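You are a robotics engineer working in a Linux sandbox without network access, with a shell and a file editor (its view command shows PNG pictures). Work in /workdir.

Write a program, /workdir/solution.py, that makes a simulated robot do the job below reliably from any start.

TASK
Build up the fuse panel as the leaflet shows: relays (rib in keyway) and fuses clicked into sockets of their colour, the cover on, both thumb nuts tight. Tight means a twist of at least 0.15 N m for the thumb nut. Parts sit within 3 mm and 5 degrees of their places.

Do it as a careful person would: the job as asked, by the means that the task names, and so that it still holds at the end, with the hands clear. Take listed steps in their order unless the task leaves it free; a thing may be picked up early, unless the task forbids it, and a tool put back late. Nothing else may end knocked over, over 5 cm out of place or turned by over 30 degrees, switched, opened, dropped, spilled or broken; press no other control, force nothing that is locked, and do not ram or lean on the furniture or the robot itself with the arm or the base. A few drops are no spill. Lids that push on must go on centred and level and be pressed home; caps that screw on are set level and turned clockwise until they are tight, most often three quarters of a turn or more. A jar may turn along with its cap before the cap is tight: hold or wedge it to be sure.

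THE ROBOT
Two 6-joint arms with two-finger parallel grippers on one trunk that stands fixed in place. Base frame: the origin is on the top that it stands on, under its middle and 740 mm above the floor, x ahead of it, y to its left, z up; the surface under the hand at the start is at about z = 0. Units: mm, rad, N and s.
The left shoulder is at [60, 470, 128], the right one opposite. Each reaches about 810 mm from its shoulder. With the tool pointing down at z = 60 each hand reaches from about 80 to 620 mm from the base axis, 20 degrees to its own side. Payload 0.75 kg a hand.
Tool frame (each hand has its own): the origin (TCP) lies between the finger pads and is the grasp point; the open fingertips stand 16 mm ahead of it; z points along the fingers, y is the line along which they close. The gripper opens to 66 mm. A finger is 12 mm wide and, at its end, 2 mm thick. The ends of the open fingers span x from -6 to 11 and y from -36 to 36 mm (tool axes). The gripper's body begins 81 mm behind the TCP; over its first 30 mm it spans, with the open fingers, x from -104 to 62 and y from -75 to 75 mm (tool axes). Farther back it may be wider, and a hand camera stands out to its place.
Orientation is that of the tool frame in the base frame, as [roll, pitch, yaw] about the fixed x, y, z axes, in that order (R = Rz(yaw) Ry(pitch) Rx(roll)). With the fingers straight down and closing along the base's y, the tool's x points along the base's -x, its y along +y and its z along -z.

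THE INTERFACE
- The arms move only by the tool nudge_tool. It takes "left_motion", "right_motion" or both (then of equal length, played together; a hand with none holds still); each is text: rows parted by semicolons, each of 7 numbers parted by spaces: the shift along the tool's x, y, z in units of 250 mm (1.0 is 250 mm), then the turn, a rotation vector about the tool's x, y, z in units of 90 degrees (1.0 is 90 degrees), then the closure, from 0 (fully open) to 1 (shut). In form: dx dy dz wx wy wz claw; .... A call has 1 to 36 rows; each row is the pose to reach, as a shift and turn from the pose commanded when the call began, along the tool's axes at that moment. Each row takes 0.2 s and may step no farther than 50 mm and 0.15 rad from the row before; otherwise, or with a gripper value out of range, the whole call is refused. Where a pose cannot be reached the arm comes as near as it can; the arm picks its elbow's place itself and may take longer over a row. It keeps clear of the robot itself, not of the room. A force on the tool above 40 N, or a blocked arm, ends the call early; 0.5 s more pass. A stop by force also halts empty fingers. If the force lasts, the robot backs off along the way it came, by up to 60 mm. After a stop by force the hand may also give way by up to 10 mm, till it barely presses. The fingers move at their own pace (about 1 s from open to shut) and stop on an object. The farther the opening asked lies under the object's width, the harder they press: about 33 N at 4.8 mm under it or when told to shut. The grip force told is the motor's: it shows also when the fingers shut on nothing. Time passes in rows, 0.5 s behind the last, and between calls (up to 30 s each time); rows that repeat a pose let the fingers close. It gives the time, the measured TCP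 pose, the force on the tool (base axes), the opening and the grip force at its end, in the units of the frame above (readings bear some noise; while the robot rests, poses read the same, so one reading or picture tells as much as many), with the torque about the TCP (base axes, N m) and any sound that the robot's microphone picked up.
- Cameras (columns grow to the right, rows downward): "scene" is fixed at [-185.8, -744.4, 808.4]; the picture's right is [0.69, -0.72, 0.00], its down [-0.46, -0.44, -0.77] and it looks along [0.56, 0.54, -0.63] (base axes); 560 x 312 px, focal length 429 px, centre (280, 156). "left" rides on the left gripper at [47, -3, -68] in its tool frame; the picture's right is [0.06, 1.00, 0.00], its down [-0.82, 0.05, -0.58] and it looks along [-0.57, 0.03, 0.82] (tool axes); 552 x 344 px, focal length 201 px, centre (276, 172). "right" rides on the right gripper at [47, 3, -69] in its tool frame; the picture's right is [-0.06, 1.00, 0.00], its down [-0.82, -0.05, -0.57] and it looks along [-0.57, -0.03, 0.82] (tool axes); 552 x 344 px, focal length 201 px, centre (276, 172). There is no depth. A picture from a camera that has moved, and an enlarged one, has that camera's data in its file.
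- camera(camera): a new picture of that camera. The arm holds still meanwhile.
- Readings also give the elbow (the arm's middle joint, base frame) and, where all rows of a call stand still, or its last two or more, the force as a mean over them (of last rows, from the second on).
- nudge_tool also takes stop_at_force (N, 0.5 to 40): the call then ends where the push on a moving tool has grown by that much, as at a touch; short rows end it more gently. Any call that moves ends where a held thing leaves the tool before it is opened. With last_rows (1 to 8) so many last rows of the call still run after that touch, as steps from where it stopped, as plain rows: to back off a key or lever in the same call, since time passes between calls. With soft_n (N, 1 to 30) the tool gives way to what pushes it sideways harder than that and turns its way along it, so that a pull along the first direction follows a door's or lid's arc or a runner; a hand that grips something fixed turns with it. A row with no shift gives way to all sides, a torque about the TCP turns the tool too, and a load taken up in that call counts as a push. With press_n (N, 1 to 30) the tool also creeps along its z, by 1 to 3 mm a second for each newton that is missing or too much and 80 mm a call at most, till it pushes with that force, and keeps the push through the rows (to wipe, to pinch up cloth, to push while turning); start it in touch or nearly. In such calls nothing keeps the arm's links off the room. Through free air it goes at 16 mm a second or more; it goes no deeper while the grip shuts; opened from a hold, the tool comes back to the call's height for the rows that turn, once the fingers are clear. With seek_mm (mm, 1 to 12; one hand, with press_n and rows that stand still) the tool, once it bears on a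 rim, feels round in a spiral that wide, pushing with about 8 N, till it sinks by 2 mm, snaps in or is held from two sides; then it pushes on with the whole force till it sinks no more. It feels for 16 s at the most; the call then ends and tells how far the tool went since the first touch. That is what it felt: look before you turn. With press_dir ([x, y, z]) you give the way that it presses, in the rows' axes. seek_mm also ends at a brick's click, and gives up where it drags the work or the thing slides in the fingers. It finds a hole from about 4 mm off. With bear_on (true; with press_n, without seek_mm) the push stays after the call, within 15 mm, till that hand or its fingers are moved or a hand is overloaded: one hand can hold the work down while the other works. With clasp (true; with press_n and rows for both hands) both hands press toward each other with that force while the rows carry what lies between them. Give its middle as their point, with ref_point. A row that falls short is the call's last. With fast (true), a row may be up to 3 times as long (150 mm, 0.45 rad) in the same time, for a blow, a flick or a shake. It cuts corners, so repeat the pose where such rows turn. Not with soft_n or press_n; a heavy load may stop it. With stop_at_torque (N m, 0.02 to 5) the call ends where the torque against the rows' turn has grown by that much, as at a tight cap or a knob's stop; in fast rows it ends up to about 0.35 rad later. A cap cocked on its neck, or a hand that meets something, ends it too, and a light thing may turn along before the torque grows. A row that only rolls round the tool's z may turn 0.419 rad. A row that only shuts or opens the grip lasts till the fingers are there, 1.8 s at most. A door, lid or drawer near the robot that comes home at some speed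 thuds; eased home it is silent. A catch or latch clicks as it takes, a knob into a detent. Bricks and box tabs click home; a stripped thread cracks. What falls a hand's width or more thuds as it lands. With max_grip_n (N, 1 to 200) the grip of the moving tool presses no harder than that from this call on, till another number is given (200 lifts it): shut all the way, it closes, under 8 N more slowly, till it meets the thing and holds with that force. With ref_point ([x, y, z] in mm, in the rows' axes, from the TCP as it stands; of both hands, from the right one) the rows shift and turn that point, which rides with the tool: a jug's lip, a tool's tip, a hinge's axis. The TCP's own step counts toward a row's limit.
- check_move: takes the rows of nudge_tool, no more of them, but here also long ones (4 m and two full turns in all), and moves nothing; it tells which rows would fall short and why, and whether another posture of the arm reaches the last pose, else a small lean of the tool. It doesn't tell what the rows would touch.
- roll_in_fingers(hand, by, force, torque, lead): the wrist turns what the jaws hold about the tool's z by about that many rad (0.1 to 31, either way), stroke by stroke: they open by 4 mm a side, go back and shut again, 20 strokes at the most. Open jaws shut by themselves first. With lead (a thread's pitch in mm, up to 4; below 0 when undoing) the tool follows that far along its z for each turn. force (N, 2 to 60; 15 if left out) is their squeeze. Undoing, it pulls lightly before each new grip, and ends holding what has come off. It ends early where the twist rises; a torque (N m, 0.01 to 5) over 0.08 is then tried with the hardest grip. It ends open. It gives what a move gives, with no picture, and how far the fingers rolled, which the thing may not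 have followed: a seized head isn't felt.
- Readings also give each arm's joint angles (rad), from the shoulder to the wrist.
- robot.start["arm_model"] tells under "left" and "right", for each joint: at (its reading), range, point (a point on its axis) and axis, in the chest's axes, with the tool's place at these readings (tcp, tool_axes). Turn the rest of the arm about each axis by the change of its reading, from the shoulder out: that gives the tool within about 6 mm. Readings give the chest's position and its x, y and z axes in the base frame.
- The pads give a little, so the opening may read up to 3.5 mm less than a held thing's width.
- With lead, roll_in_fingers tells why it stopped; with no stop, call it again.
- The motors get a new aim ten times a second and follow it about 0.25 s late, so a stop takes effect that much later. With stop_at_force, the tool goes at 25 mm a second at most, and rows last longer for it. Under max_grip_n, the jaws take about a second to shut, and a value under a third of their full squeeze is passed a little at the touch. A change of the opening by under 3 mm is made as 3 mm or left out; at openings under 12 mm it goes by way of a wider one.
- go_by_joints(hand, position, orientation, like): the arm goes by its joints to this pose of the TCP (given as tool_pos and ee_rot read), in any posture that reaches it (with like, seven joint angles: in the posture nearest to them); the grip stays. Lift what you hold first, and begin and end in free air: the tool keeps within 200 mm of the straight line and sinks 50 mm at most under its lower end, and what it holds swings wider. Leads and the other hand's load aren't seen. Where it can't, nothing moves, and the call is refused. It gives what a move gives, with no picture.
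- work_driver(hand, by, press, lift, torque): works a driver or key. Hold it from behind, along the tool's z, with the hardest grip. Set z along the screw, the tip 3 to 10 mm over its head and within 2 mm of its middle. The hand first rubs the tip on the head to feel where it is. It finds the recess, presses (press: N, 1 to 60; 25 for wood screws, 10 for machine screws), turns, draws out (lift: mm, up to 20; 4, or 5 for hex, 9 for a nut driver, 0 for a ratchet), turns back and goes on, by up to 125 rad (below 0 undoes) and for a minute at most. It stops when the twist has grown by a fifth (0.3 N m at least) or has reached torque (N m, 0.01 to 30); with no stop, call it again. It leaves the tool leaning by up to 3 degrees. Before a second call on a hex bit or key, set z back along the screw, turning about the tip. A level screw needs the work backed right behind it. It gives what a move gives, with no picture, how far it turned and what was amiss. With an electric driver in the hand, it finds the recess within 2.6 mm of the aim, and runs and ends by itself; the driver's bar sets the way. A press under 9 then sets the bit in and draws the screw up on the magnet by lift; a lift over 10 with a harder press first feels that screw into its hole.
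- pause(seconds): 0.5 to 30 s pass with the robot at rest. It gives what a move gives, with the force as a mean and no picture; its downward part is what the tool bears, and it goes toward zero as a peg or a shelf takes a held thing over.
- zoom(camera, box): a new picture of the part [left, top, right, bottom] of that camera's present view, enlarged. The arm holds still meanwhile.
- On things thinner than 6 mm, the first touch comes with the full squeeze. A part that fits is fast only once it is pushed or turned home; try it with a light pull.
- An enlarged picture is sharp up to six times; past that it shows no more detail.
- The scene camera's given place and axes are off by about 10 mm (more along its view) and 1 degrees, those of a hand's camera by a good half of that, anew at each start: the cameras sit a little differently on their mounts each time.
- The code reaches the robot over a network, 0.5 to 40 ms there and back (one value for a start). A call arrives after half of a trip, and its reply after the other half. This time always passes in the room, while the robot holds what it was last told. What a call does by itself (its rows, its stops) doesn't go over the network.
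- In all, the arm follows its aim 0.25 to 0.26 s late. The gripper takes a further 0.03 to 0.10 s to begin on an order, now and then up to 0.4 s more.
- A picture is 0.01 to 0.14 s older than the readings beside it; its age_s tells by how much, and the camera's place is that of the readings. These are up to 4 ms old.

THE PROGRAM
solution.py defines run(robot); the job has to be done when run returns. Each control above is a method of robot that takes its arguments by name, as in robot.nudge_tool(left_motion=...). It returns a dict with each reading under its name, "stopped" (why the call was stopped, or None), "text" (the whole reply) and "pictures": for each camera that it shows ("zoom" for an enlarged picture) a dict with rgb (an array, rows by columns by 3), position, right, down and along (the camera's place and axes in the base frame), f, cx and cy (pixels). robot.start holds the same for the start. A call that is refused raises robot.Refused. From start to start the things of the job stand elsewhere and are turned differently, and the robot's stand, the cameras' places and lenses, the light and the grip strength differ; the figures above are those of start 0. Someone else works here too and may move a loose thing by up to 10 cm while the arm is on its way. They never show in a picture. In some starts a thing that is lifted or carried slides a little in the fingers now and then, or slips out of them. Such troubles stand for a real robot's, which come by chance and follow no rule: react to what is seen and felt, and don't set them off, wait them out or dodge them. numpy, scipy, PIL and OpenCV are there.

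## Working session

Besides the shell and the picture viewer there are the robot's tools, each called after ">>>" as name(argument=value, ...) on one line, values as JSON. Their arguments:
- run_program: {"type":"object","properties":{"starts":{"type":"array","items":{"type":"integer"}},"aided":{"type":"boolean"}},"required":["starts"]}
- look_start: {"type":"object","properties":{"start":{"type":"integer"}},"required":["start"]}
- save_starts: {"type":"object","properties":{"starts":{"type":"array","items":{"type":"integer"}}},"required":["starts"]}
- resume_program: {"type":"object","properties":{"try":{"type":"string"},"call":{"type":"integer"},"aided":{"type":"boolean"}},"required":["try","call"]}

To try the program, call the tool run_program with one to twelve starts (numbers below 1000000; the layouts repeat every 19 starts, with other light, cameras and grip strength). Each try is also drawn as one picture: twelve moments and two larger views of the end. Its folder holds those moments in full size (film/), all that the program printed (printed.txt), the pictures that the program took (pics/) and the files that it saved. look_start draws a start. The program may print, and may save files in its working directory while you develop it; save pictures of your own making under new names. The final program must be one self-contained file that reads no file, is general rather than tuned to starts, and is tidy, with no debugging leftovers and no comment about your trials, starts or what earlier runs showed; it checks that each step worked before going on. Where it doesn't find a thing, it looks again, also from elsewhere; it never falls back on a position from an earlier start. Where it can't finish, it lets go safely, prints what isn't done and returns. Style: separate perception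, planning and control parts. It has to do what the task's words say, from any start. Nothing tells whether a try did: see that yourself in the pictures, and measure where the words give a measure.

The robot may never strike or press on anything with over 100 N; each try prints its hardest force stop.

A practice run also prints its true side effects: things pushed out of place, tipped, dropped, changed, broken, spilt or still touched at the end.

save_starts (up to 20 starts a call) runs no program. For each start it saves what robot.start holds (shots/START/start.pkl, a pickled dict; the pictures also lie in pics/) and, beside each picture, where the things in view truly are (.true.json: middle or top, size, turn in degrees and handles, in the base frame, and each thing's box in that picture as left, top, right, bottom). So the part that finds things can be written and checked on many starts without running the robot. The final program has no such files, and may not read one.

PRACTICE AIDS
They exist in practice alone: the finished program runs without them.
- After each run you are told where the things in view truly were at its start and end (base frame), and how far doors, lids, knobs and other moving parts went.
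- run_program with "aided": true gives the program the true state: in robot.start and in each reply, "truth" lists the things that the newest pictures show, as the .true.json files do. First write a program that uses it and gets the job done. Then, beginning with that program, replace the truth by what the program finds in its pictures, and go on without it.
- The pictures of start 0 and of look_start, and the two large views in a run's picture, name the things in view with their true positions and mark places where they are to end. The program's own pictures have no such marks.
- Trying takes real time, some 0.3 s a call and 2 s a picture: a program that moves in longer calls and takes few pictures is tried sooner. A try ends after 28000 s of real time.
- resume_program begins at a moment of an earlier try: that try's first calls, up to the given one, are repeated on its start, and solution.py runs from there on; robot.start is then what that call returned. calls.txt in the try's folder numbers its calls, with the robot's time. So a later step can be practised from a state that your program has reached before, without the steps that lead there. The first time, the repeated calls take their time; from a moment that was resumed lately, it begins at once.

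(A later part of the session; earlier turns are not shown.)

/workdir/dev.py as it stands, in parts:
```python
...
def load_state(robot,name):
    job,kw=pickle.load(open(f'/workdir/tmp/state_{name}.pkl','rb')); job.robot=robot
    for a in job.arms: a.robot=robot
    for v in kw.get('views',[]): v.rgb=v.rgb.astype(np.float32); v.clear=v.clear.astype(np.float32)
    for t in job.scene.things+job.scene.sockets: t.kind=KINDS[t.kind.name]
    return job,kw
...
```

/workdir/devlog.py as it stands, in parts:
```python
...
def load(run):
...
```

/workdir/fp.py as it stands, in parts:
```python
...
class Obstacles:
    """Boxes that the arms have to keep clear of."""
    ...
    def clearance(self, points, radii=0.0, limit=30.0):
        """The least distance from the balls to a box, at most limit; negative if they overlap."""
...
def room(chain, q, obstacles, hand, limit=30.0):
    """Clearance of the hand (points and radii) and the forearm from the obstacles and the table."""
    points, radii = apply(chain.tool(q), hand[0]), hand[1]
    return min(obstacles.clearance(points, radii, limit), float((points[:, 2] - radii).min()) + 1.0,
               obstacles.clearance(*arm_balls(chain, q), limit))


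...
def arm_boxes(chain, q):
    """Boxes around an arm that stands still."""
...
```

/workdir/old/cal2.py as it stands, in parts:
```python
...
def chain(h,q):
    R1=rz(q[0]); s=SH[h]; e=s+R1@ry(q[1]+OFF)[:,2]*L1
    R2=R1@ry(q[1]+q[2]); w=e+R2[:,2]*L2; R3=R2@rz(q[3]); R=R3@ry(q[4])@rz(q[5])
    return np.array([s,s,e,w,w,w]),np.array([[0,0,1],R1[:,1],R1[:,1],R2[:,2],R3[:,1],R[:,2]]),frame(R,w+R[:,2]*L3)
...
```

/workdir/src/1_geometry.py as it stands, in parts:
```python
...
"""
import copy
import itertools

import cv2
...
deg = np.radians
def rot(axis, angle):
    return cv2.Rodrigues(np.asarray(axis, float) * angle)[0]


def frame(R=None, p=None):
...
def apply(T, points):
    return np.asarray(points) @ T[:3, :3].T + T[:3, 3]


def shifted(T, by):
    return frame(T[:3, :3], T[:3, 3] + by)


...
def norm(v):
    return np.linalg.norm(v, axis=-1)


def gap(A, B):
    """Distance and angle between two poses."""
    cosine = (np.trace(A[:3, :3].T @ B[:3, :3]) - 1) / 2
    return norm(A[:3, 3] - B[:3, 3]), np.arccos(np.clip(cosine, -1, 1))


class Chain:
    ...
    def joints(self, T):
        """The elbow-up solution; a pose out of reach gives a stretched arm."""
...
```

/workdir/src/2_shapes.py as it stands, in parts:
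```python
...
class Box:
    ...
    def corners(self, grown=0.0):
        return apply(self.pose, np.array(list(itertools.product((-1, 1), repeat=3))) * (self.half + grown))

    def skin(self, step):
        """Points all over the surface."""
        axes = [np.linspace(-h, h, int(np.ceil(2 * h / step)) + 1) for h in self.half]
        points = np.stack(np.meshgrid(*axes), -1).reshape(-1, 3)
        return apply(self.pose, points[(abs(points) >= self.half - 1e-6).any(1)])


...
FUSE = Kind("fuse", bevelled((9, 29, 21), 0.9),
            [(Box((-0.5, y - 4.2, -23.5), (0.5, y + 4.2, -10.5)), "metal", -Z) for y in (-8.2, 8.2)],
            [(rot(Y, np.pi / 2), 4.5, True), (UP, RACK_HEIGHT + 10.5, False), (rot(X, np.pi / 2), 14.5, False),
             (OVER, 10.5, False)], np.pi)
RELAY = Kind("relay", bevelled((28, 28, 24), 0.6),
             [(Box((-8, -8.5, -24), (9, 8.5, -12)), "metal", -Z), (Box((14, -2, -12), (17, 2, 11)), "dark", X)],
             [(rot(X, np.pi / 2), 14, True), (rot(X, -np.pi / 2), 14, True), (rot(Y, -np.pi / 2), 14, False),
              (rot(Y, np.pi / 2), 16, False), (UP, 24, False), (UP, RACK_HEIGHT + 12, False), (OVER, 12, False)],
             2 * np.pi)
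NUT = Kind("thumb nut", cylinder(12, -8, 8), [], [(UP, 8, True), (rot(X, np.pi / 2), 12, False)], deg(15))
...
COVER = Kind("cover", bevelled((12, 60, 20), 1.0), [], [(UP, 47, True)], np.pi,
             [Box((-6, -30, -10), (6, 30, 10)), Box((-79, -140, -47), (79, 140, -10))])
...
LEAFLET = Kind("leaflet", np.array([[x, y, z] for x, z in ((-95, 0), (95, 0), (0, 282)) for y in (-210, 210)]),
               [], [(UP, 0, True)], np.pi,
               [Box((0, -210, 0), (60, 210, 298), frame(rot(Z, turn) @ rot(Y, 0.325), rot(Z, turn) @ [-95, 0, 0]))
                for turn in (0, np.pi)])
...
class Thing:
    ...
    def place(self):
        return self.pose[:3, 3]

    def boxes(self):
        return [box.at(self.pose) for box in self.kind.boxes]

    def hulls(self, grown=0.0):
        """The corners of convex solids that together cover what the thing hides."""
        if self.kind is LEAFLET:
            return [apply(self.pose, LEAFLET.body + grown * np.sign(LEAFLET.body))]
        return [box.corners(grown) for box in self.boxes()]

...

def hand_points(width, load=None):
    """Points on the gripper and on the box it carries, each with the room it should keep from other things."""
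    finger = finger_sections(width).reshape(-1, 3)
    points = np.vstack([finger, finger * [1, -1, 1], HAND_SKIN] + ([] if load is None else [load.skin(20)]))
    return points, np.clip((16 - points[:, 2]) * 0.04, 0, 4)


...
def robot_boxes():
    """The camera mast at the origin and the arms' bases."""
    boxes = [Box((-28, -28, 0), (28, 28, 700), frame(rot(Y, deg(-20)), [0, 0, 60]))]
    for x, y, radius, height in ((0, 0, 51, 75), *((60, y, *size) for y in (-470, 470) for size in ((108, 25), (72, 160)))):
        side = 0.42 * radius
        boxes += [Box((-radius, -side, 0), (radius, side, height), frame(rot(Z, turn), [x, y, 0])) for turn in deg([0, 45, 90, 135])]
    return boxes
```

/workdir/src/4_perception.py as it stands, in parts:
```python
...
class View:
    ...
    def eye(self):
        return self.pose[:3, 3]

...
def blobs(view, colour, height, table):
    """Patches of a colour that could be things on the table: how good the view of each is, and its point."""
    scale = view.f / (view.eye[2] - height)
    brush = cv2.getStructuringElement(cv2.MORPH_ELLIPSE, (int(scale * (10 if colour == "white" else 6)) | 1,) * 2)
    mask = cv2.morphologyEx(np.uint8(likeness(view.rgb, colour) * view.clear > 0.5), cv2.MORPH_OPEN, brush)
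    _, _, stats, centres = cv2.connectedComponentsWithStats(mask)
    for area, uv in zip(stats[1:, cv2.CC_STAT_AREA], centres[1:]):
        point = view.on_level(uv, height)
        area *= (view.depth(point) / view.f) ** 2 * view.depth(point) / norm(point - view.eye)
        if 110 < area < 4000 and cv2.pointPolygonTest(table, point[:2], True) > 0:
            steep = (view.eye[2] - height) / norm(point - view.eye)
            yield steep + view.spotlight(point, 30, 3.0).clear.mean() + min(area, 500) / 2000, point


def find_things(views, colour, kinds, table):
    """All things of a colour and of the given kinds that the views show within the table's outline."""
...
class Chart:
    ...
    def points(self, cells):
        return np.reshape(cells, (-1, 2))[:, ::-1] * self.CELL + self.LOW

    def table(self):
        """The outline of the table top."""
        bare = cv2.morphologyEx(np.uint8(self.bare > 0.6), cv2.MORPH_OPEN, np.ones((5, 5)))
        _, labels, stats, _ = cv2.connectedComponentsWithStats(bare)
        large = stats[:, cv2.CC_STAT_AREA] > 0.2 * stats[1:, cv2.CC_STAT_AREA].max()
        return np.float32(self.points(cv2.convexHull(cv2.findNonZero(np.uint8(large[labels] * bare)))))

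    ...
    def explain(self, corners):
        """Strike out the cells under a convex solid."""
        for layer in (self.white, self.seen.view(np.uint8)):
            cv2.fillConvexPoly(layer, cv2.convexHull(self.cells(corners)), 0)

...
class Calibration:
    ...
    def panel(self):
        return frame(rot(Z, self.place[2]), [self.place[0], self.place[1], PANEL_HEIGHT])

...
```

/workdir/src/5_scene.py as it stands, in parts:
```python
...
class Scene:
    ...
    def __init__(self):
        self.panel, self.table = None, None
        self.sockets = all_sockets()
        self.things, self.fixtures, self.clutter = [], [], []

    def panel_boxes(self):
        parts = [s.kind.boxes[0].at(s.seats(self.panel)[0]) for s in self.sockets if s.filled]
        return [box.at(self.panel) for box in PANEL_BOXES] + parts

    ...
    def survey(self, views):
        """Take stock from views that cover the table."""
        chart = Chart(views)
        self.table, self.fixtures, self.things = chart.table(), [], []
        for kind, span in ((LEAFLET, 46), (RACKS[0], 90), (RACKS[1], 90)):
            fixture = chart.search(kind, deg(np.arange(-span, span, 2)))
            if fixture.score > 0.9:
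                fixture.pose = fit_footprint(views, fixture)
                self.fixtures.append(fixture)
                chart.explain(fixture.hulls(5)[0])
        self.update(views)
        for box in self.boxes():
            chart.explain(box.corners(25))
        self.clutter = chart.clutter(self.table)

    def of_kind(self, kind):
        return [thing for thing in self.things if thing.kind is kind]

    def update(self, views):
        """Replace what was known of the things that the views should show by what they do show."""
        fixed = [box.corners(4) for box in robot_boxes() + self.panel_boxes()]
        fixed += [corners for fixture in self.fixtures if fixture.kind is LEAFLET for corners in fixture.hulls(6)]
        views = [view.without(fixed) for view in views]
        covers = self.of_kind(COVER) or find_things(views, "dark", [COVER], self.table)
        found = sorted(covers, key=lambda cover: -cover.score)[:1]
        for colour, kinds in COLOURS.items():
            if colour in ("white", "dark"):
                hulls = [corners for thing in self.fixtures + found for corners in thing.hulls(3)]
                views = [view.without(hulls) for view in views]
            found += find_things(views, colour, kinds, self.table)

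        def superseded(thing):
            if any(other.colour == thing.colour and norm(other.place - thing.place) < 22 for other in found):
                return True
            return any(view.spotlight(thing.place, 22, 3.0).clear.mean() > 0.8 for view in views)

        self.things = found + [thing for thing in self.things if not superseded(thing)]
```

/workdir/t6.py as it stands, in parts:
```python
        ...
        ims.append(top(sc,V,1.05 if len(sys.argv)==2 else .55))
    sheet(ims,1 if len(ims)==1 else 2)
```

View /workdir/tmp/g.png

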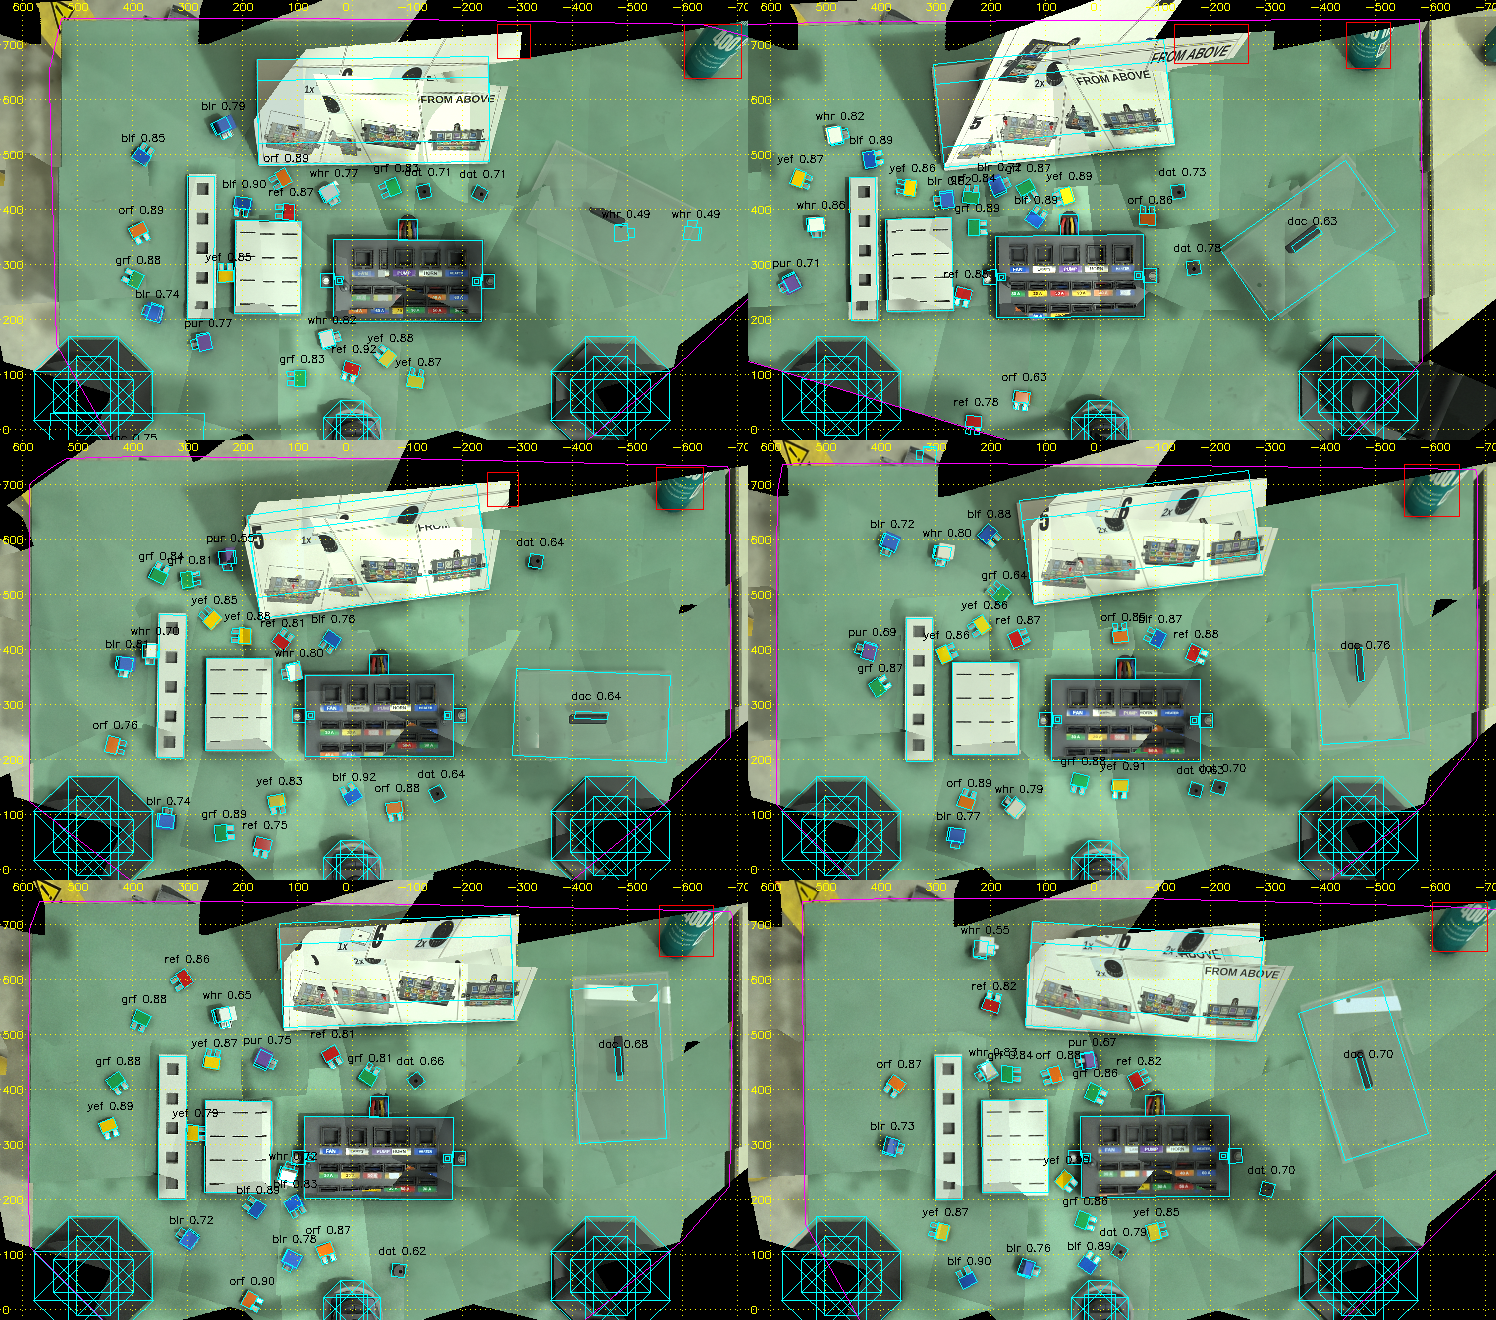

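```bash
cd /workdir; cat > src/7_moves.py <<'E'


# ---- how to take a part and where to bring it

HOVER = 42.0
STARTED = 6.0
TIP = np.array([3.1, 0.0, 16.0])


class Hold:
    """A way to hold a thing, in its frame: the fingers close along `axis`, point along `approach` and end at `tip`."""

    def __init__(self, kind, axis, approach, tip, cost):
        along = np.vstack([box.corners() for box in kind.boxes]) @ axis
        self.axis, self.width, self.cost = axis, np.ptp(along), cost
        R = np.column_stack([np.cross(axis, approach), axis, approach])
        self.tool = frame(R, tip + axis * (along.min() + along.max()) / 2 - R @ TIP)


def fitting_holds(kind):
    """Holds from the part's top, with which it can go into a socket. The slanted ones also reach a lying part."""
    holds = []
    for axis, angle in itertools.product((X, -X, Y, -Y), deg([0, 15, -15, 28, -28, 35, -35, 41, -41, 47, -47])):
        approach, side = rot(axis, angle) @ -Z, np.cross(Z, axis)
        deepest = abs(side) @ kind.size / 2 - 1.3 - 5.1 * np.cos(angle)
        sideways = min(2.5 * abs(np.sin(angle)), deepest if abs(angle) > 0.3 else 0)
        holds.append(Hold(kind, axis, approach, side * np.sign(approach @ side) * sideways + 2.6 * Z, 0.0))
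    return holds


FITTING_HOLDS = {kind: fitting_holds(kind) for kind in (FUSE, RELAY)}


def carrying_holds(thing):
    """Holds from above on a thing as it lies."""
    axes = np.vstack([np.eye(3), -np.eye(3)])
    down = axes[np.argmin(axes @ thing.pose[2, :3])]
    half = abs(down) @ thing.kind.size / 2
    holds = []
    for axis, lean in itertools.product(axes[abs(axes @ down) < 0.5], deg([0, 20, -20, 38, -38, 52, -52])):
        approach, across = rot(axis, lean) @ down, np.cross(axis, down)
        deep = min(half - 1.3 - 5.1 * abs(np.sin(lean)), 5)
        depths = [(deep, 0)] + ([(9 - half, 0.5)] if half > 10 and not axis[2] else [])
        for (depth, cost), shift in itertools.product(depths, (0, 6, -6)):
            tip = depth * down + (shift + 3 * np.sin(lean)) * across
            holds.append(Hold(thing.kind, axis, approach, tip, cost + abs(shift) / 15 + abs(lean) / 3 + abs(axis[2]) * 1.2))
    return holds


def from_above(tool):
    return tool[2, 2] < -0.5 and abs(tool[2, 1]) < 0.35


def access(arm, tool, obstacles, widths, ease):
    """The widest of the openings with which the hand can come down to a pose, and a cost for tightness; or None.

    ease is how far the joints have to stay from their limits.
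    """
    low = arm.chain.joints(tool)
    if arm.chain.slack(low) < ease:
        return None
    high = arm.chain.joints(shifted(tool, HOVER * Z))
    slack = min(arm.chain.slack(low), arm.chain.slack(high))
    if slack < ease or abs(high - low).max() > 0.5:
        return None
    for width in widths:
        hand = hand_points(width)
        if room(arm.chain, low, obstacles, hand, 8.0) > 0 and room(arm.chain, high, obstacles, hand, 8.0) > 3:
            clear = obstacles.clearance(apply(tool, hand[0]), hand[1], 8.0)
            return width, 1 / (0.5 + clear) + 0.04 / (0.04 + slack) + (widths[0] - width) / 8
    return None


class Move:
    """Take a thing with an arm and a hold, and bring it to a pose: a seat in `socket`, or else a place on the table."""

    def __init__(self, thing, arm, hold, opening, cost):
        self.thing, self.arm, self.hold, self.opening, self.cost = thing, arm, hold, opening, cost
        self.goal = self.socket = None

    def to(self, goal, socket, cost):
        move = copy.copy(self)
        move.goal, move.socket, move.cost = goal, socket, self.cost + cost
        return move


def cheapest(moves):
    return min(moves, key=lambda move: move.cost, default=None)


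class MovePlanner:
    """Plans the moves of one thing. obstacles holds, for each arm, everything but that thing."""

    def __init__(self, thing, obstacles, scene):
        self.thing, self.obstacles, self.scene = thing, obstacles, scene

    def take(self, pose, arm, hold, ease=0.2):
        """The start of a move for the thing at a pose on the table, or None."""
        tool = pose @ hold.tool
        found = from_above(tool) and access(arm, tool, self.obstacles[arm], hold.width + np.array([14, 9, 5]), ease)
        if not found:
            return None
        return Move(self.thing, arm, hold, found[0], found[1] + hold.cost + max(0, tool[2, 2] + 0.65) * 8)

    def takes(self, holds):
        """The ways to take the thing where it lies, best first; those like a failed one come last."""
        moves = [move for arm in self.obstacles for hold in holds if (move := self.take(self.thing.pose, arm, hold, 0.0))]
        for move in moves:
            tool = self.thing.pose @ move.hold.tool
            move.cost += sum(2.0 for failed in self.scene.failed_tools if all(np.less(gap(failed, tool), (25, 0.3))))
        return sorted(moves, key=lambda move: move.cost)

    def best_seat(self, arm, hold, sockets):
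        """Seat, socket and cost for the part in that hold, or None."""
        seats = []
        for socket in sockets:
            for seat in socket.seats(self.scene.panel):
                found = access(arm, shifted(seat, STARTED * Z) @ hold.tool, self.obstacles[arm], [hold.width + 3], 0.1)
                if found:
                    seats.append((seat, socket, found[1] + 1 + hold.tool[2, 2]))
        return min(seats, key=lambda one: one[2], default=None)

    def straight_in(self, sockets):
        """The best move that ends in one of the sockets, or None."""
        return cheapest(take.to(*seat) for take in self.takes(FITTING_HOLDS[self.thing.kind])
                        if (seat := self.best_seat(take.arm, take.hold, sockets)))

    def resting_poses(self, count):
        """Poses on free patches of the table with their costs; roomy patches near the panel are best."""
        obstacles = next(iter(self.obstacles.values()))
        grid = [np.array([x, y, 10.0]) for x in range(90, 500, 20) for y in range(-400, 460, 20)]
        rated = [(norm(spot - self.scene.panel[:3, 3]) / 12 - clear, spot) for spot in grid
                 if (clear := obstacles.clearance(spot[None], 0, 65)) > 34 and norm(spot - self.thing.place) > 30]
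        spots = []
        for cost, spot in sorted(rated, key=lambda one: one[0]):
            if len(spots) < count and all(norm(spot - other) > 50 for _, other in spots):
                spots.append((cost / 30 + 1.5, spot))
        rests = [(R, height) for R, height, usual in self.thing.kind.rests if usual]
        rests += [(rot(Y, -np.pi / 2), 4.5)] if self.thing.kind is FUSE else []
        return [(cost, frame(rot(Z, yaw) @ R, [spot[0], spot[1], height]))
                for cost, spot in spots for R, height in rests for yaw in deg(np.arange(0, 360, 30))]

    def lay_down(self, poses):
        """The best move that ends at one of the poses (cost, pose), or None."""
        moves, poses = [], sorted(poses, key=lambda one: one[0])
        for take in self.takes(carrying_holds(self.thing))[:24]:
            for cost, pose in poses:
                if moves and take.cost + cost > cheapest(moves).cost:
                    break
                if put := self.take(pose, take.arm, take.hold):
                    moves.append(take.to(pose, None, cost + put.cost - take.hold.cost))
        return cheapest(moves)

    def to_stage(self, sockets):
        """The best move to a place from which the part can go straight into one of the sockets, or None."""
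        seats = {(arm, hold): seat[2] for arm in self.obstacles for hold in FITTING_HOLDS[self.thing.kind]
                 if (seat := self.best_seat(arm, hold, sockets))}
        stages = []
        for cost, pose in self.resting_poses(24):
            onward = [take.cost + seats[option] for option in seats if (take := self.take(pose, *option))]
            if onward:
                stages.append((cost + min(onward) - 0.1 * len(onward), pose))
        return self.lay_down(stages)

    def into_the_open(self):
        """The best move to a free place, if possible one within reach of both arms; or None."""
        return self.lay_down([(cost + abs(pose[1, 3]) / 150, pose) for cost, pose in self.resting_poses(24)[::2]])
E
python3 - <<'E'
s=open('/workdir/src/5_scene.py').read()
s=s.replace("self.things, self.fixtures, self.clutter = [], [], []\n","self.things, self.fixtures, self.clutter = [], [], []\n        self.failed_tools = []\n",1)
s=s.replace('''                chart.explain(fixture.hulls(5)[0])
''','''                chart.explain(fixture.hulls(5)[0])
''')
s=s.replace('''        for box in self.boxes():
            chart.explain(box.corners(25))
''','''        for box in self.boxes():
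            chart.explain(box.corners(25 + box.corners()[:, 2].max() / 3))
''')
s=s.replace('''        covers = self.of_kind(COVER) or find_things(views, "dark", [COVER], self.table)
        found = sorted(covers, key=lambda cover: -cover.score)[:1]
''','''        found = self.of_kind(COVER) or self.find_cover(views)
''')
s=s.replace('''    def update(self, views):''','''    def find_cover(self, views):
        """The cover in a list, if its handle shows with room for the rest of it."""
        others = Obstacles(robot_boxes() + self.panel_boxes() + [box for thing in self.fixtures for box in thing.boxes()])
        covers = [cover for cover in find_things(views, "dark", [COVER], self.table)
                  if others.clearance(cover.boxes()[1].skin(20)) > -12
                  and cv2.pointPolygonTest(self.table, cover.place[:2], True) > 60]
        return sorted(covers, key=lambda cover: -cover.score)[:1]

    def update(self, views):''')
open('/workdir/src/5_scene.py','w').write(s)
s=open('/workdir/src/4_perception.py').read()
s=s.replace("cv2.pointPolygonTest(table, point[:2], True) > 0:","cv2.pointPolygonTest(table, point[:2], True) > 12:")
s=s.replace('''        return np.float32(self.points(cv2.convexHull(cv2.findNonZero(np.uint8(large[labels] * bare)))))''','''        return np.float32(self.points(cv2.convexHull(cv2.findNonZero(np.uint8(large[labels] * bare)))))''')
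open('/workdir/src/4_perception.py','w').write(s)
s=open('/workdir/src/2_shapes.py').read()
s=s.replace("import copy\n","import copy\n")
s=s.replace('''def hand_points(width, load=None):''','''@functools.lru_cache(maxsize=256)
def hand_points(width, load=None):''')
open('/workdir/src/2_shapes.py','w').write(s)
s=open('/workdir/src/1_geometry.py').read()
s=s.replace("import copy\n","import copy\nimport functools\n")
open('/workdir/src/1_geometry.py','w').write(s)
E
cat > t7.py <<'E'
from dev import *
def rekind(sc):
    K={k.name:k for k in (FUSE,RELAY,NUT,COVER,LEAFLET)}
    for t in sc.things+sc.sockets+sc.fixtures: t.kind=K.get(t.kind.name,t.kind)
    sc.failed_tools=[]; return sc
def planner(job,t):
    return MovePlanner(t,{a:Obstacles(job.scene.boxes([t])+arm_boxes(o.chain,o.home)) for a,o in zip(job.arms,job.arms[::-1])},job.scene)
if __name__=='__main__':
  for s in sys.argv[1:]:
    job,kw=load_state(None,'s'+s); sc=job.scene=rekind(pickle.load(open(f'tmp/scene{s}.pkl','rb'))); t0=time.time(); log=''; stuck=[]
    for row in range(3):
        while True:
            free=[k for k in sc.sockets if k.row==row and not k.filled]
            C=[(t,[k for k in free if k.kind is t.kind and k.colour==t.colour]) for t in sc.things if t.score>.5]; C=[c for c in C if c[1]]
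            if not C: break
            m=cheapest(m for t,ks in C if (m:=planner(job,t).straight_in(ks)))
            if m: m.socket.filled=True; sc.things.remove(m.thing); log+=f' {m.arm.side[0].upper()}{m.cost:.1f}'; continue
            C=sorted([(tk[0].cost,i) for i,(t,ks) in enumerate(C) if (tk:=planner(job,t).takes(carrying_holds(t)))]) and [C[i] for _,i in sorted([(tk[0].cost,i) for i,(t,ks) in enumerate(C) if (tk:=planner(job,t).takes(carrying_holds(t)))])] or C
            t,ks=C[0]; P=planner(job,t); m=P.to_stage(ks); tag='s'
            if not m: m=P.into_the_open(); tag='OPEN'
            if m and log.count('OPEN')<6: t.pose=m.goal; log+=f' ({tag}{"z" if m.hold.axis[2] else ""}{m.arm.side[0]}{m.cost:.1f})'; continue
            stuck.append((str(t),t.place.round())); ks[0].filled=True; sc.things.remove(t); log+=' STUCK'
        log+=' |'
    print(s,f'{time.time()-t0:.0f}s',log,stuck,flush=True)
E
python3 build.py; sed 's#sheet(ims,1 if len(ims)==1 else 2)#sheet(ims,2,"/workdir/tmp/h.png")#' t6.py > t6b.py
(python3 t6.py 0 1 2 3 4; python3 t7.py 0 1 2 3 4) > tmp/a.txt 2>&1 & (python3 t6b.py 5 6 7 8 9; python3 t7.py 5 6 7 8 9) > tmp/b.txt 2>&1; wait; cat tmp/a.txt tmp/b.txt
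```

```text
0 19s fix [1.16, 1.92, 1.81] missing {} extra {} clutter 1 low [] odd [('dark thumb nut', 12.0)]
1 21s fix [1.54, 1.74, 1.72] missing {} extra {} clutter 1 low [] odd []
2 21s fix [1.56, 1.82, 1.77] missing {} extra {} clutter 1 low [] odd []
3 18s fix [1.67, 1.94, 1.68] missing {} extra {} clutter 1 low [('purple relay', 0.55)] odd []
4 19s fix [1.61, 1.9, 1.74] missing {} extra {} clutter 1 low [] odd []
  File "/workdir/t7.py", line 18
    C=sorted([(tk[0].cost,i) for i,(t,ks) in enumerate(C) if (tk:=planner(job,t).takes(carrying_holds(t)))]) and [C[i] for _,i in sorted([(tk[0].cost,i) for i,(t,ks) in enumerate(C) if (tk:=planner(job,t).takes(carrying_holds(t)))])] or C
                                                                                                                                                                                          ^^^^^^^^^^^^^^^^^^^^^^^^^^^^^^^^^^^^^^^^^^^
SyntaxError: assignment expression cannot be used in a comprehension iterable expression
5 19s fix [1.53, 1.85, 1.7] missing {} extra {} clutter 1 low [] odd []
6 19s fix [1.56, 1.9, 1.79] missing {} extra {} clutter 1 low [('white relay', 0.55)] odd []
7 18s fix [1.47, 1.88, 1.74] missing {} extra {} clutter 1 low [('dark cover', 0.46), ('green fuse', 0.52), ('purple relay', 0.52), ('dark thumb nut', 0.59)] odd [('dark thumb nut', 12.0)]
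8 19s fix [1.59, 1.84, 1.77] missing {} extra {} clutter 1 low [] odd []
9 20s fix [1.52, 1.86, 1.67] missing {} extra {} clutter 1 low [('dark thumb nut', 0.55)] odd [('purple relay', 24.0)]
  File "/workdir/t7.py", line 18
    C=sorted([(tk[0].cost,i) for i,(t,ks) in enumerate(C) if (tk:=planner(job,t).takes(carrying_holds(t)))]) and [C[i] for _,i in sorted([(tk[0].cost,i) for i,(t,ks) in enumerate(C) if (tk:=planner(job,t).takes(carrying_holds(t)))])] or C
                                                                                                                                                                                          ^^^^^^^^^^^^^^^^^^^^^^^^^^^^^^^^^^^^^^^^^^^
SyntaxError: assignment expression cannot be used in a comprehension iterable expression
```

```bash
cd /workdir; python3 - <<'E'
s=open('t7.py').read()
a=s.index("            C=sorted("); b=s.index("            t,ks=C[0]")
s=s[:a]+"            C.sort(key=lambda c: min([m.cost for m in planner(job,c[0]).takes(carrying_holds(c[0]))]+[99]))\n"+s[b:]
open('t7.py','w').write(s)
E
export OMP_NUM_THREADS=1 OPENBLAS_NUM_THREADS=1; (python3 t7.py 0 1 2 3 4) > tmp/a.txt 2>&1 & (python3 t7.py 5 6 7 8 9) > tmp/b.txt 2>&1; wait; cat tmp/a.txt tmp/b.txt
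```

```text
0 58s  (sl0.7) R0.7 (sl0.8) R0.7 (sl0.8) R0.7 (sl1.9) R1.4 (szl2.2) R0.7 | L0.7 (sr0.7) R0.8 (sr0.7) R0.8 (sl0.9) R0.8 (sr0.8) R0.8 (sr0.8) R0.8 | (sr0.5) R0.6 (sl0.7) L0.7 (sl1.0) R0.9 (sr0.9) R0.8 (sl0.9) R0.8 (sl1.1) R0.9 | []
1 45s  R1.4 (sr0.5) R0.7 (sr0.7) R0.7 (sl1.2) R0.8 (szl3.3) R1.5 | R0.7 L1.0 (sl0.8) R0.8 (sr0.7) R0.8 (sr0.5) R0.9 (sl0.7) R0.9 | (sr0.4) R0.6 (sl0.5) R0.7 (sr0.6) R0.7 (sl1.4) R0.9 (szl1.9) R0.9 (szl2.1) R0.9 | []
2 37s  (sl0.6) R0.8 (sl0.7) R0.8 (sl1.0) R0.7 (sl0.8) R0.8 (sl1.9) R1.5 | L0.6 L0.9 L0.9 L1.0 R2.2 (sl1.1) L0.9 | L1.3 (sl0.6) L0.9 (sr0.6) L0.7 (sl0.6) L0.7 (sl1.5) L0.9 (szl2.1) L0.9 | []
3 34s  (sl1.1) R0.7 (sl1.4) R0.7 (szl2.1) L0.7 (szl2.2) L0.7 (szl2.6) L0.7 | L0.7 L0.7 L0.9 L0.9 L1.0 (sr0.6) R0.8 | L1.1 (sr0.5) R0.7 (sl0.9) L0.8 (sl0.8) R0.7 (sl0.9) R0.9 (sl1.0) L0.9 | []
4 59s  (sl0.5) R0.7 (sl0.5) R0.7 (sl0.6) R0.7 (sl0.6) R0.7 (sl1.8) R1.4 | R1.5 (sr0.4) R0.6 (sr0.5) R0.7 (sl0.7) R0.8 (sr0.7) R0.8 (sl0.7) L0.8 | (sl0.5) R0.6 (sr0.6) R0.8 (sl0.8) L0.7 (sl1.1) R1.0 (szl2.0) L0.9 (szl5.1) L1.0 | []
5 40s  R2.1 (sl0.8) R0.7 (sl0.8) R0.7 (sl2.0) R1.4 (sl2.4) L0.7 | L0.7 R0.8 L0.9 L1.2 (sr0.6) R0.8 (sl0.9) L0.8 | (sl0.6) L0.6 (sl0.8) L0.7 (sr0.6) R0.6 (sr0.9) R0.8 (sl1.0) R0.9 (szl2.0) L0.9 | []
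6 40s  (sr0.7) R0.7 (sl0.8) R0.6 (sl1.8) R1.4 (sl1.0) R0.7 (szl2.4) R0.7 | L0.7 L0.9 L1.4 R1.7 (sr0.5) R0.8 (sl1.1) R0.9 | L1.4 (sl0.6) R0.7 (sl1.0) R0.8 (sl0.8) R0.7 (sr1.3) R0.9 STUCK | [('yellow fuse', array([236.,  66.,   5.]))]
7 52s  L0.7 L0.8 (sl1.1) R0.8 (sl1.8) R0.7 (sl1.7) R0.7 | L0.7 L0.8 (sr0.6) R0.8 (sl1.2) R0.9 (sl0.9) L0.8 (sl1.0) L0.8 | (sr0.3) R0.6 (sr0.6) R0.7 (sr0.7) R0.9 (sl1.1) R0.8 STUCK (szl3.0) R0.9 | [('yellow fuse', array([250., 124.,   5.]))]
8 46s  R2.7 (sl2.0) R1.5 (sr1.0) R0.7 (sl0.9) R0.7 (sl1.3) R0.7 | L1.0 L1.1 R1.5 (sr0.6) R0.9 (sr0.5) R0.8 (sl0.7) R0.9 | (sl0.5) R0.6 (sl0.6) R0.7 (sl1.0) R0.9 (sl0.8) R0.9 (szl1.9) R0.8 STUCK | [('green fuse', array([290., 125.,   5.]))]
9 34s  L0.5 (sl0.7) R0.7 (sl0.6) L0.7 (sl1.5) R1.5 (sl0.9) R0.8 | L0.7 L0.7 L0.8 L1.6 (sl0.9) R0.9 (sr0.8) R0.9 | L0.7 L2.0 (sl0.6) R0.7 (sr0.7) R0.8 (sl1.8) L0.9 (szr2.0) R0.9 | []
```

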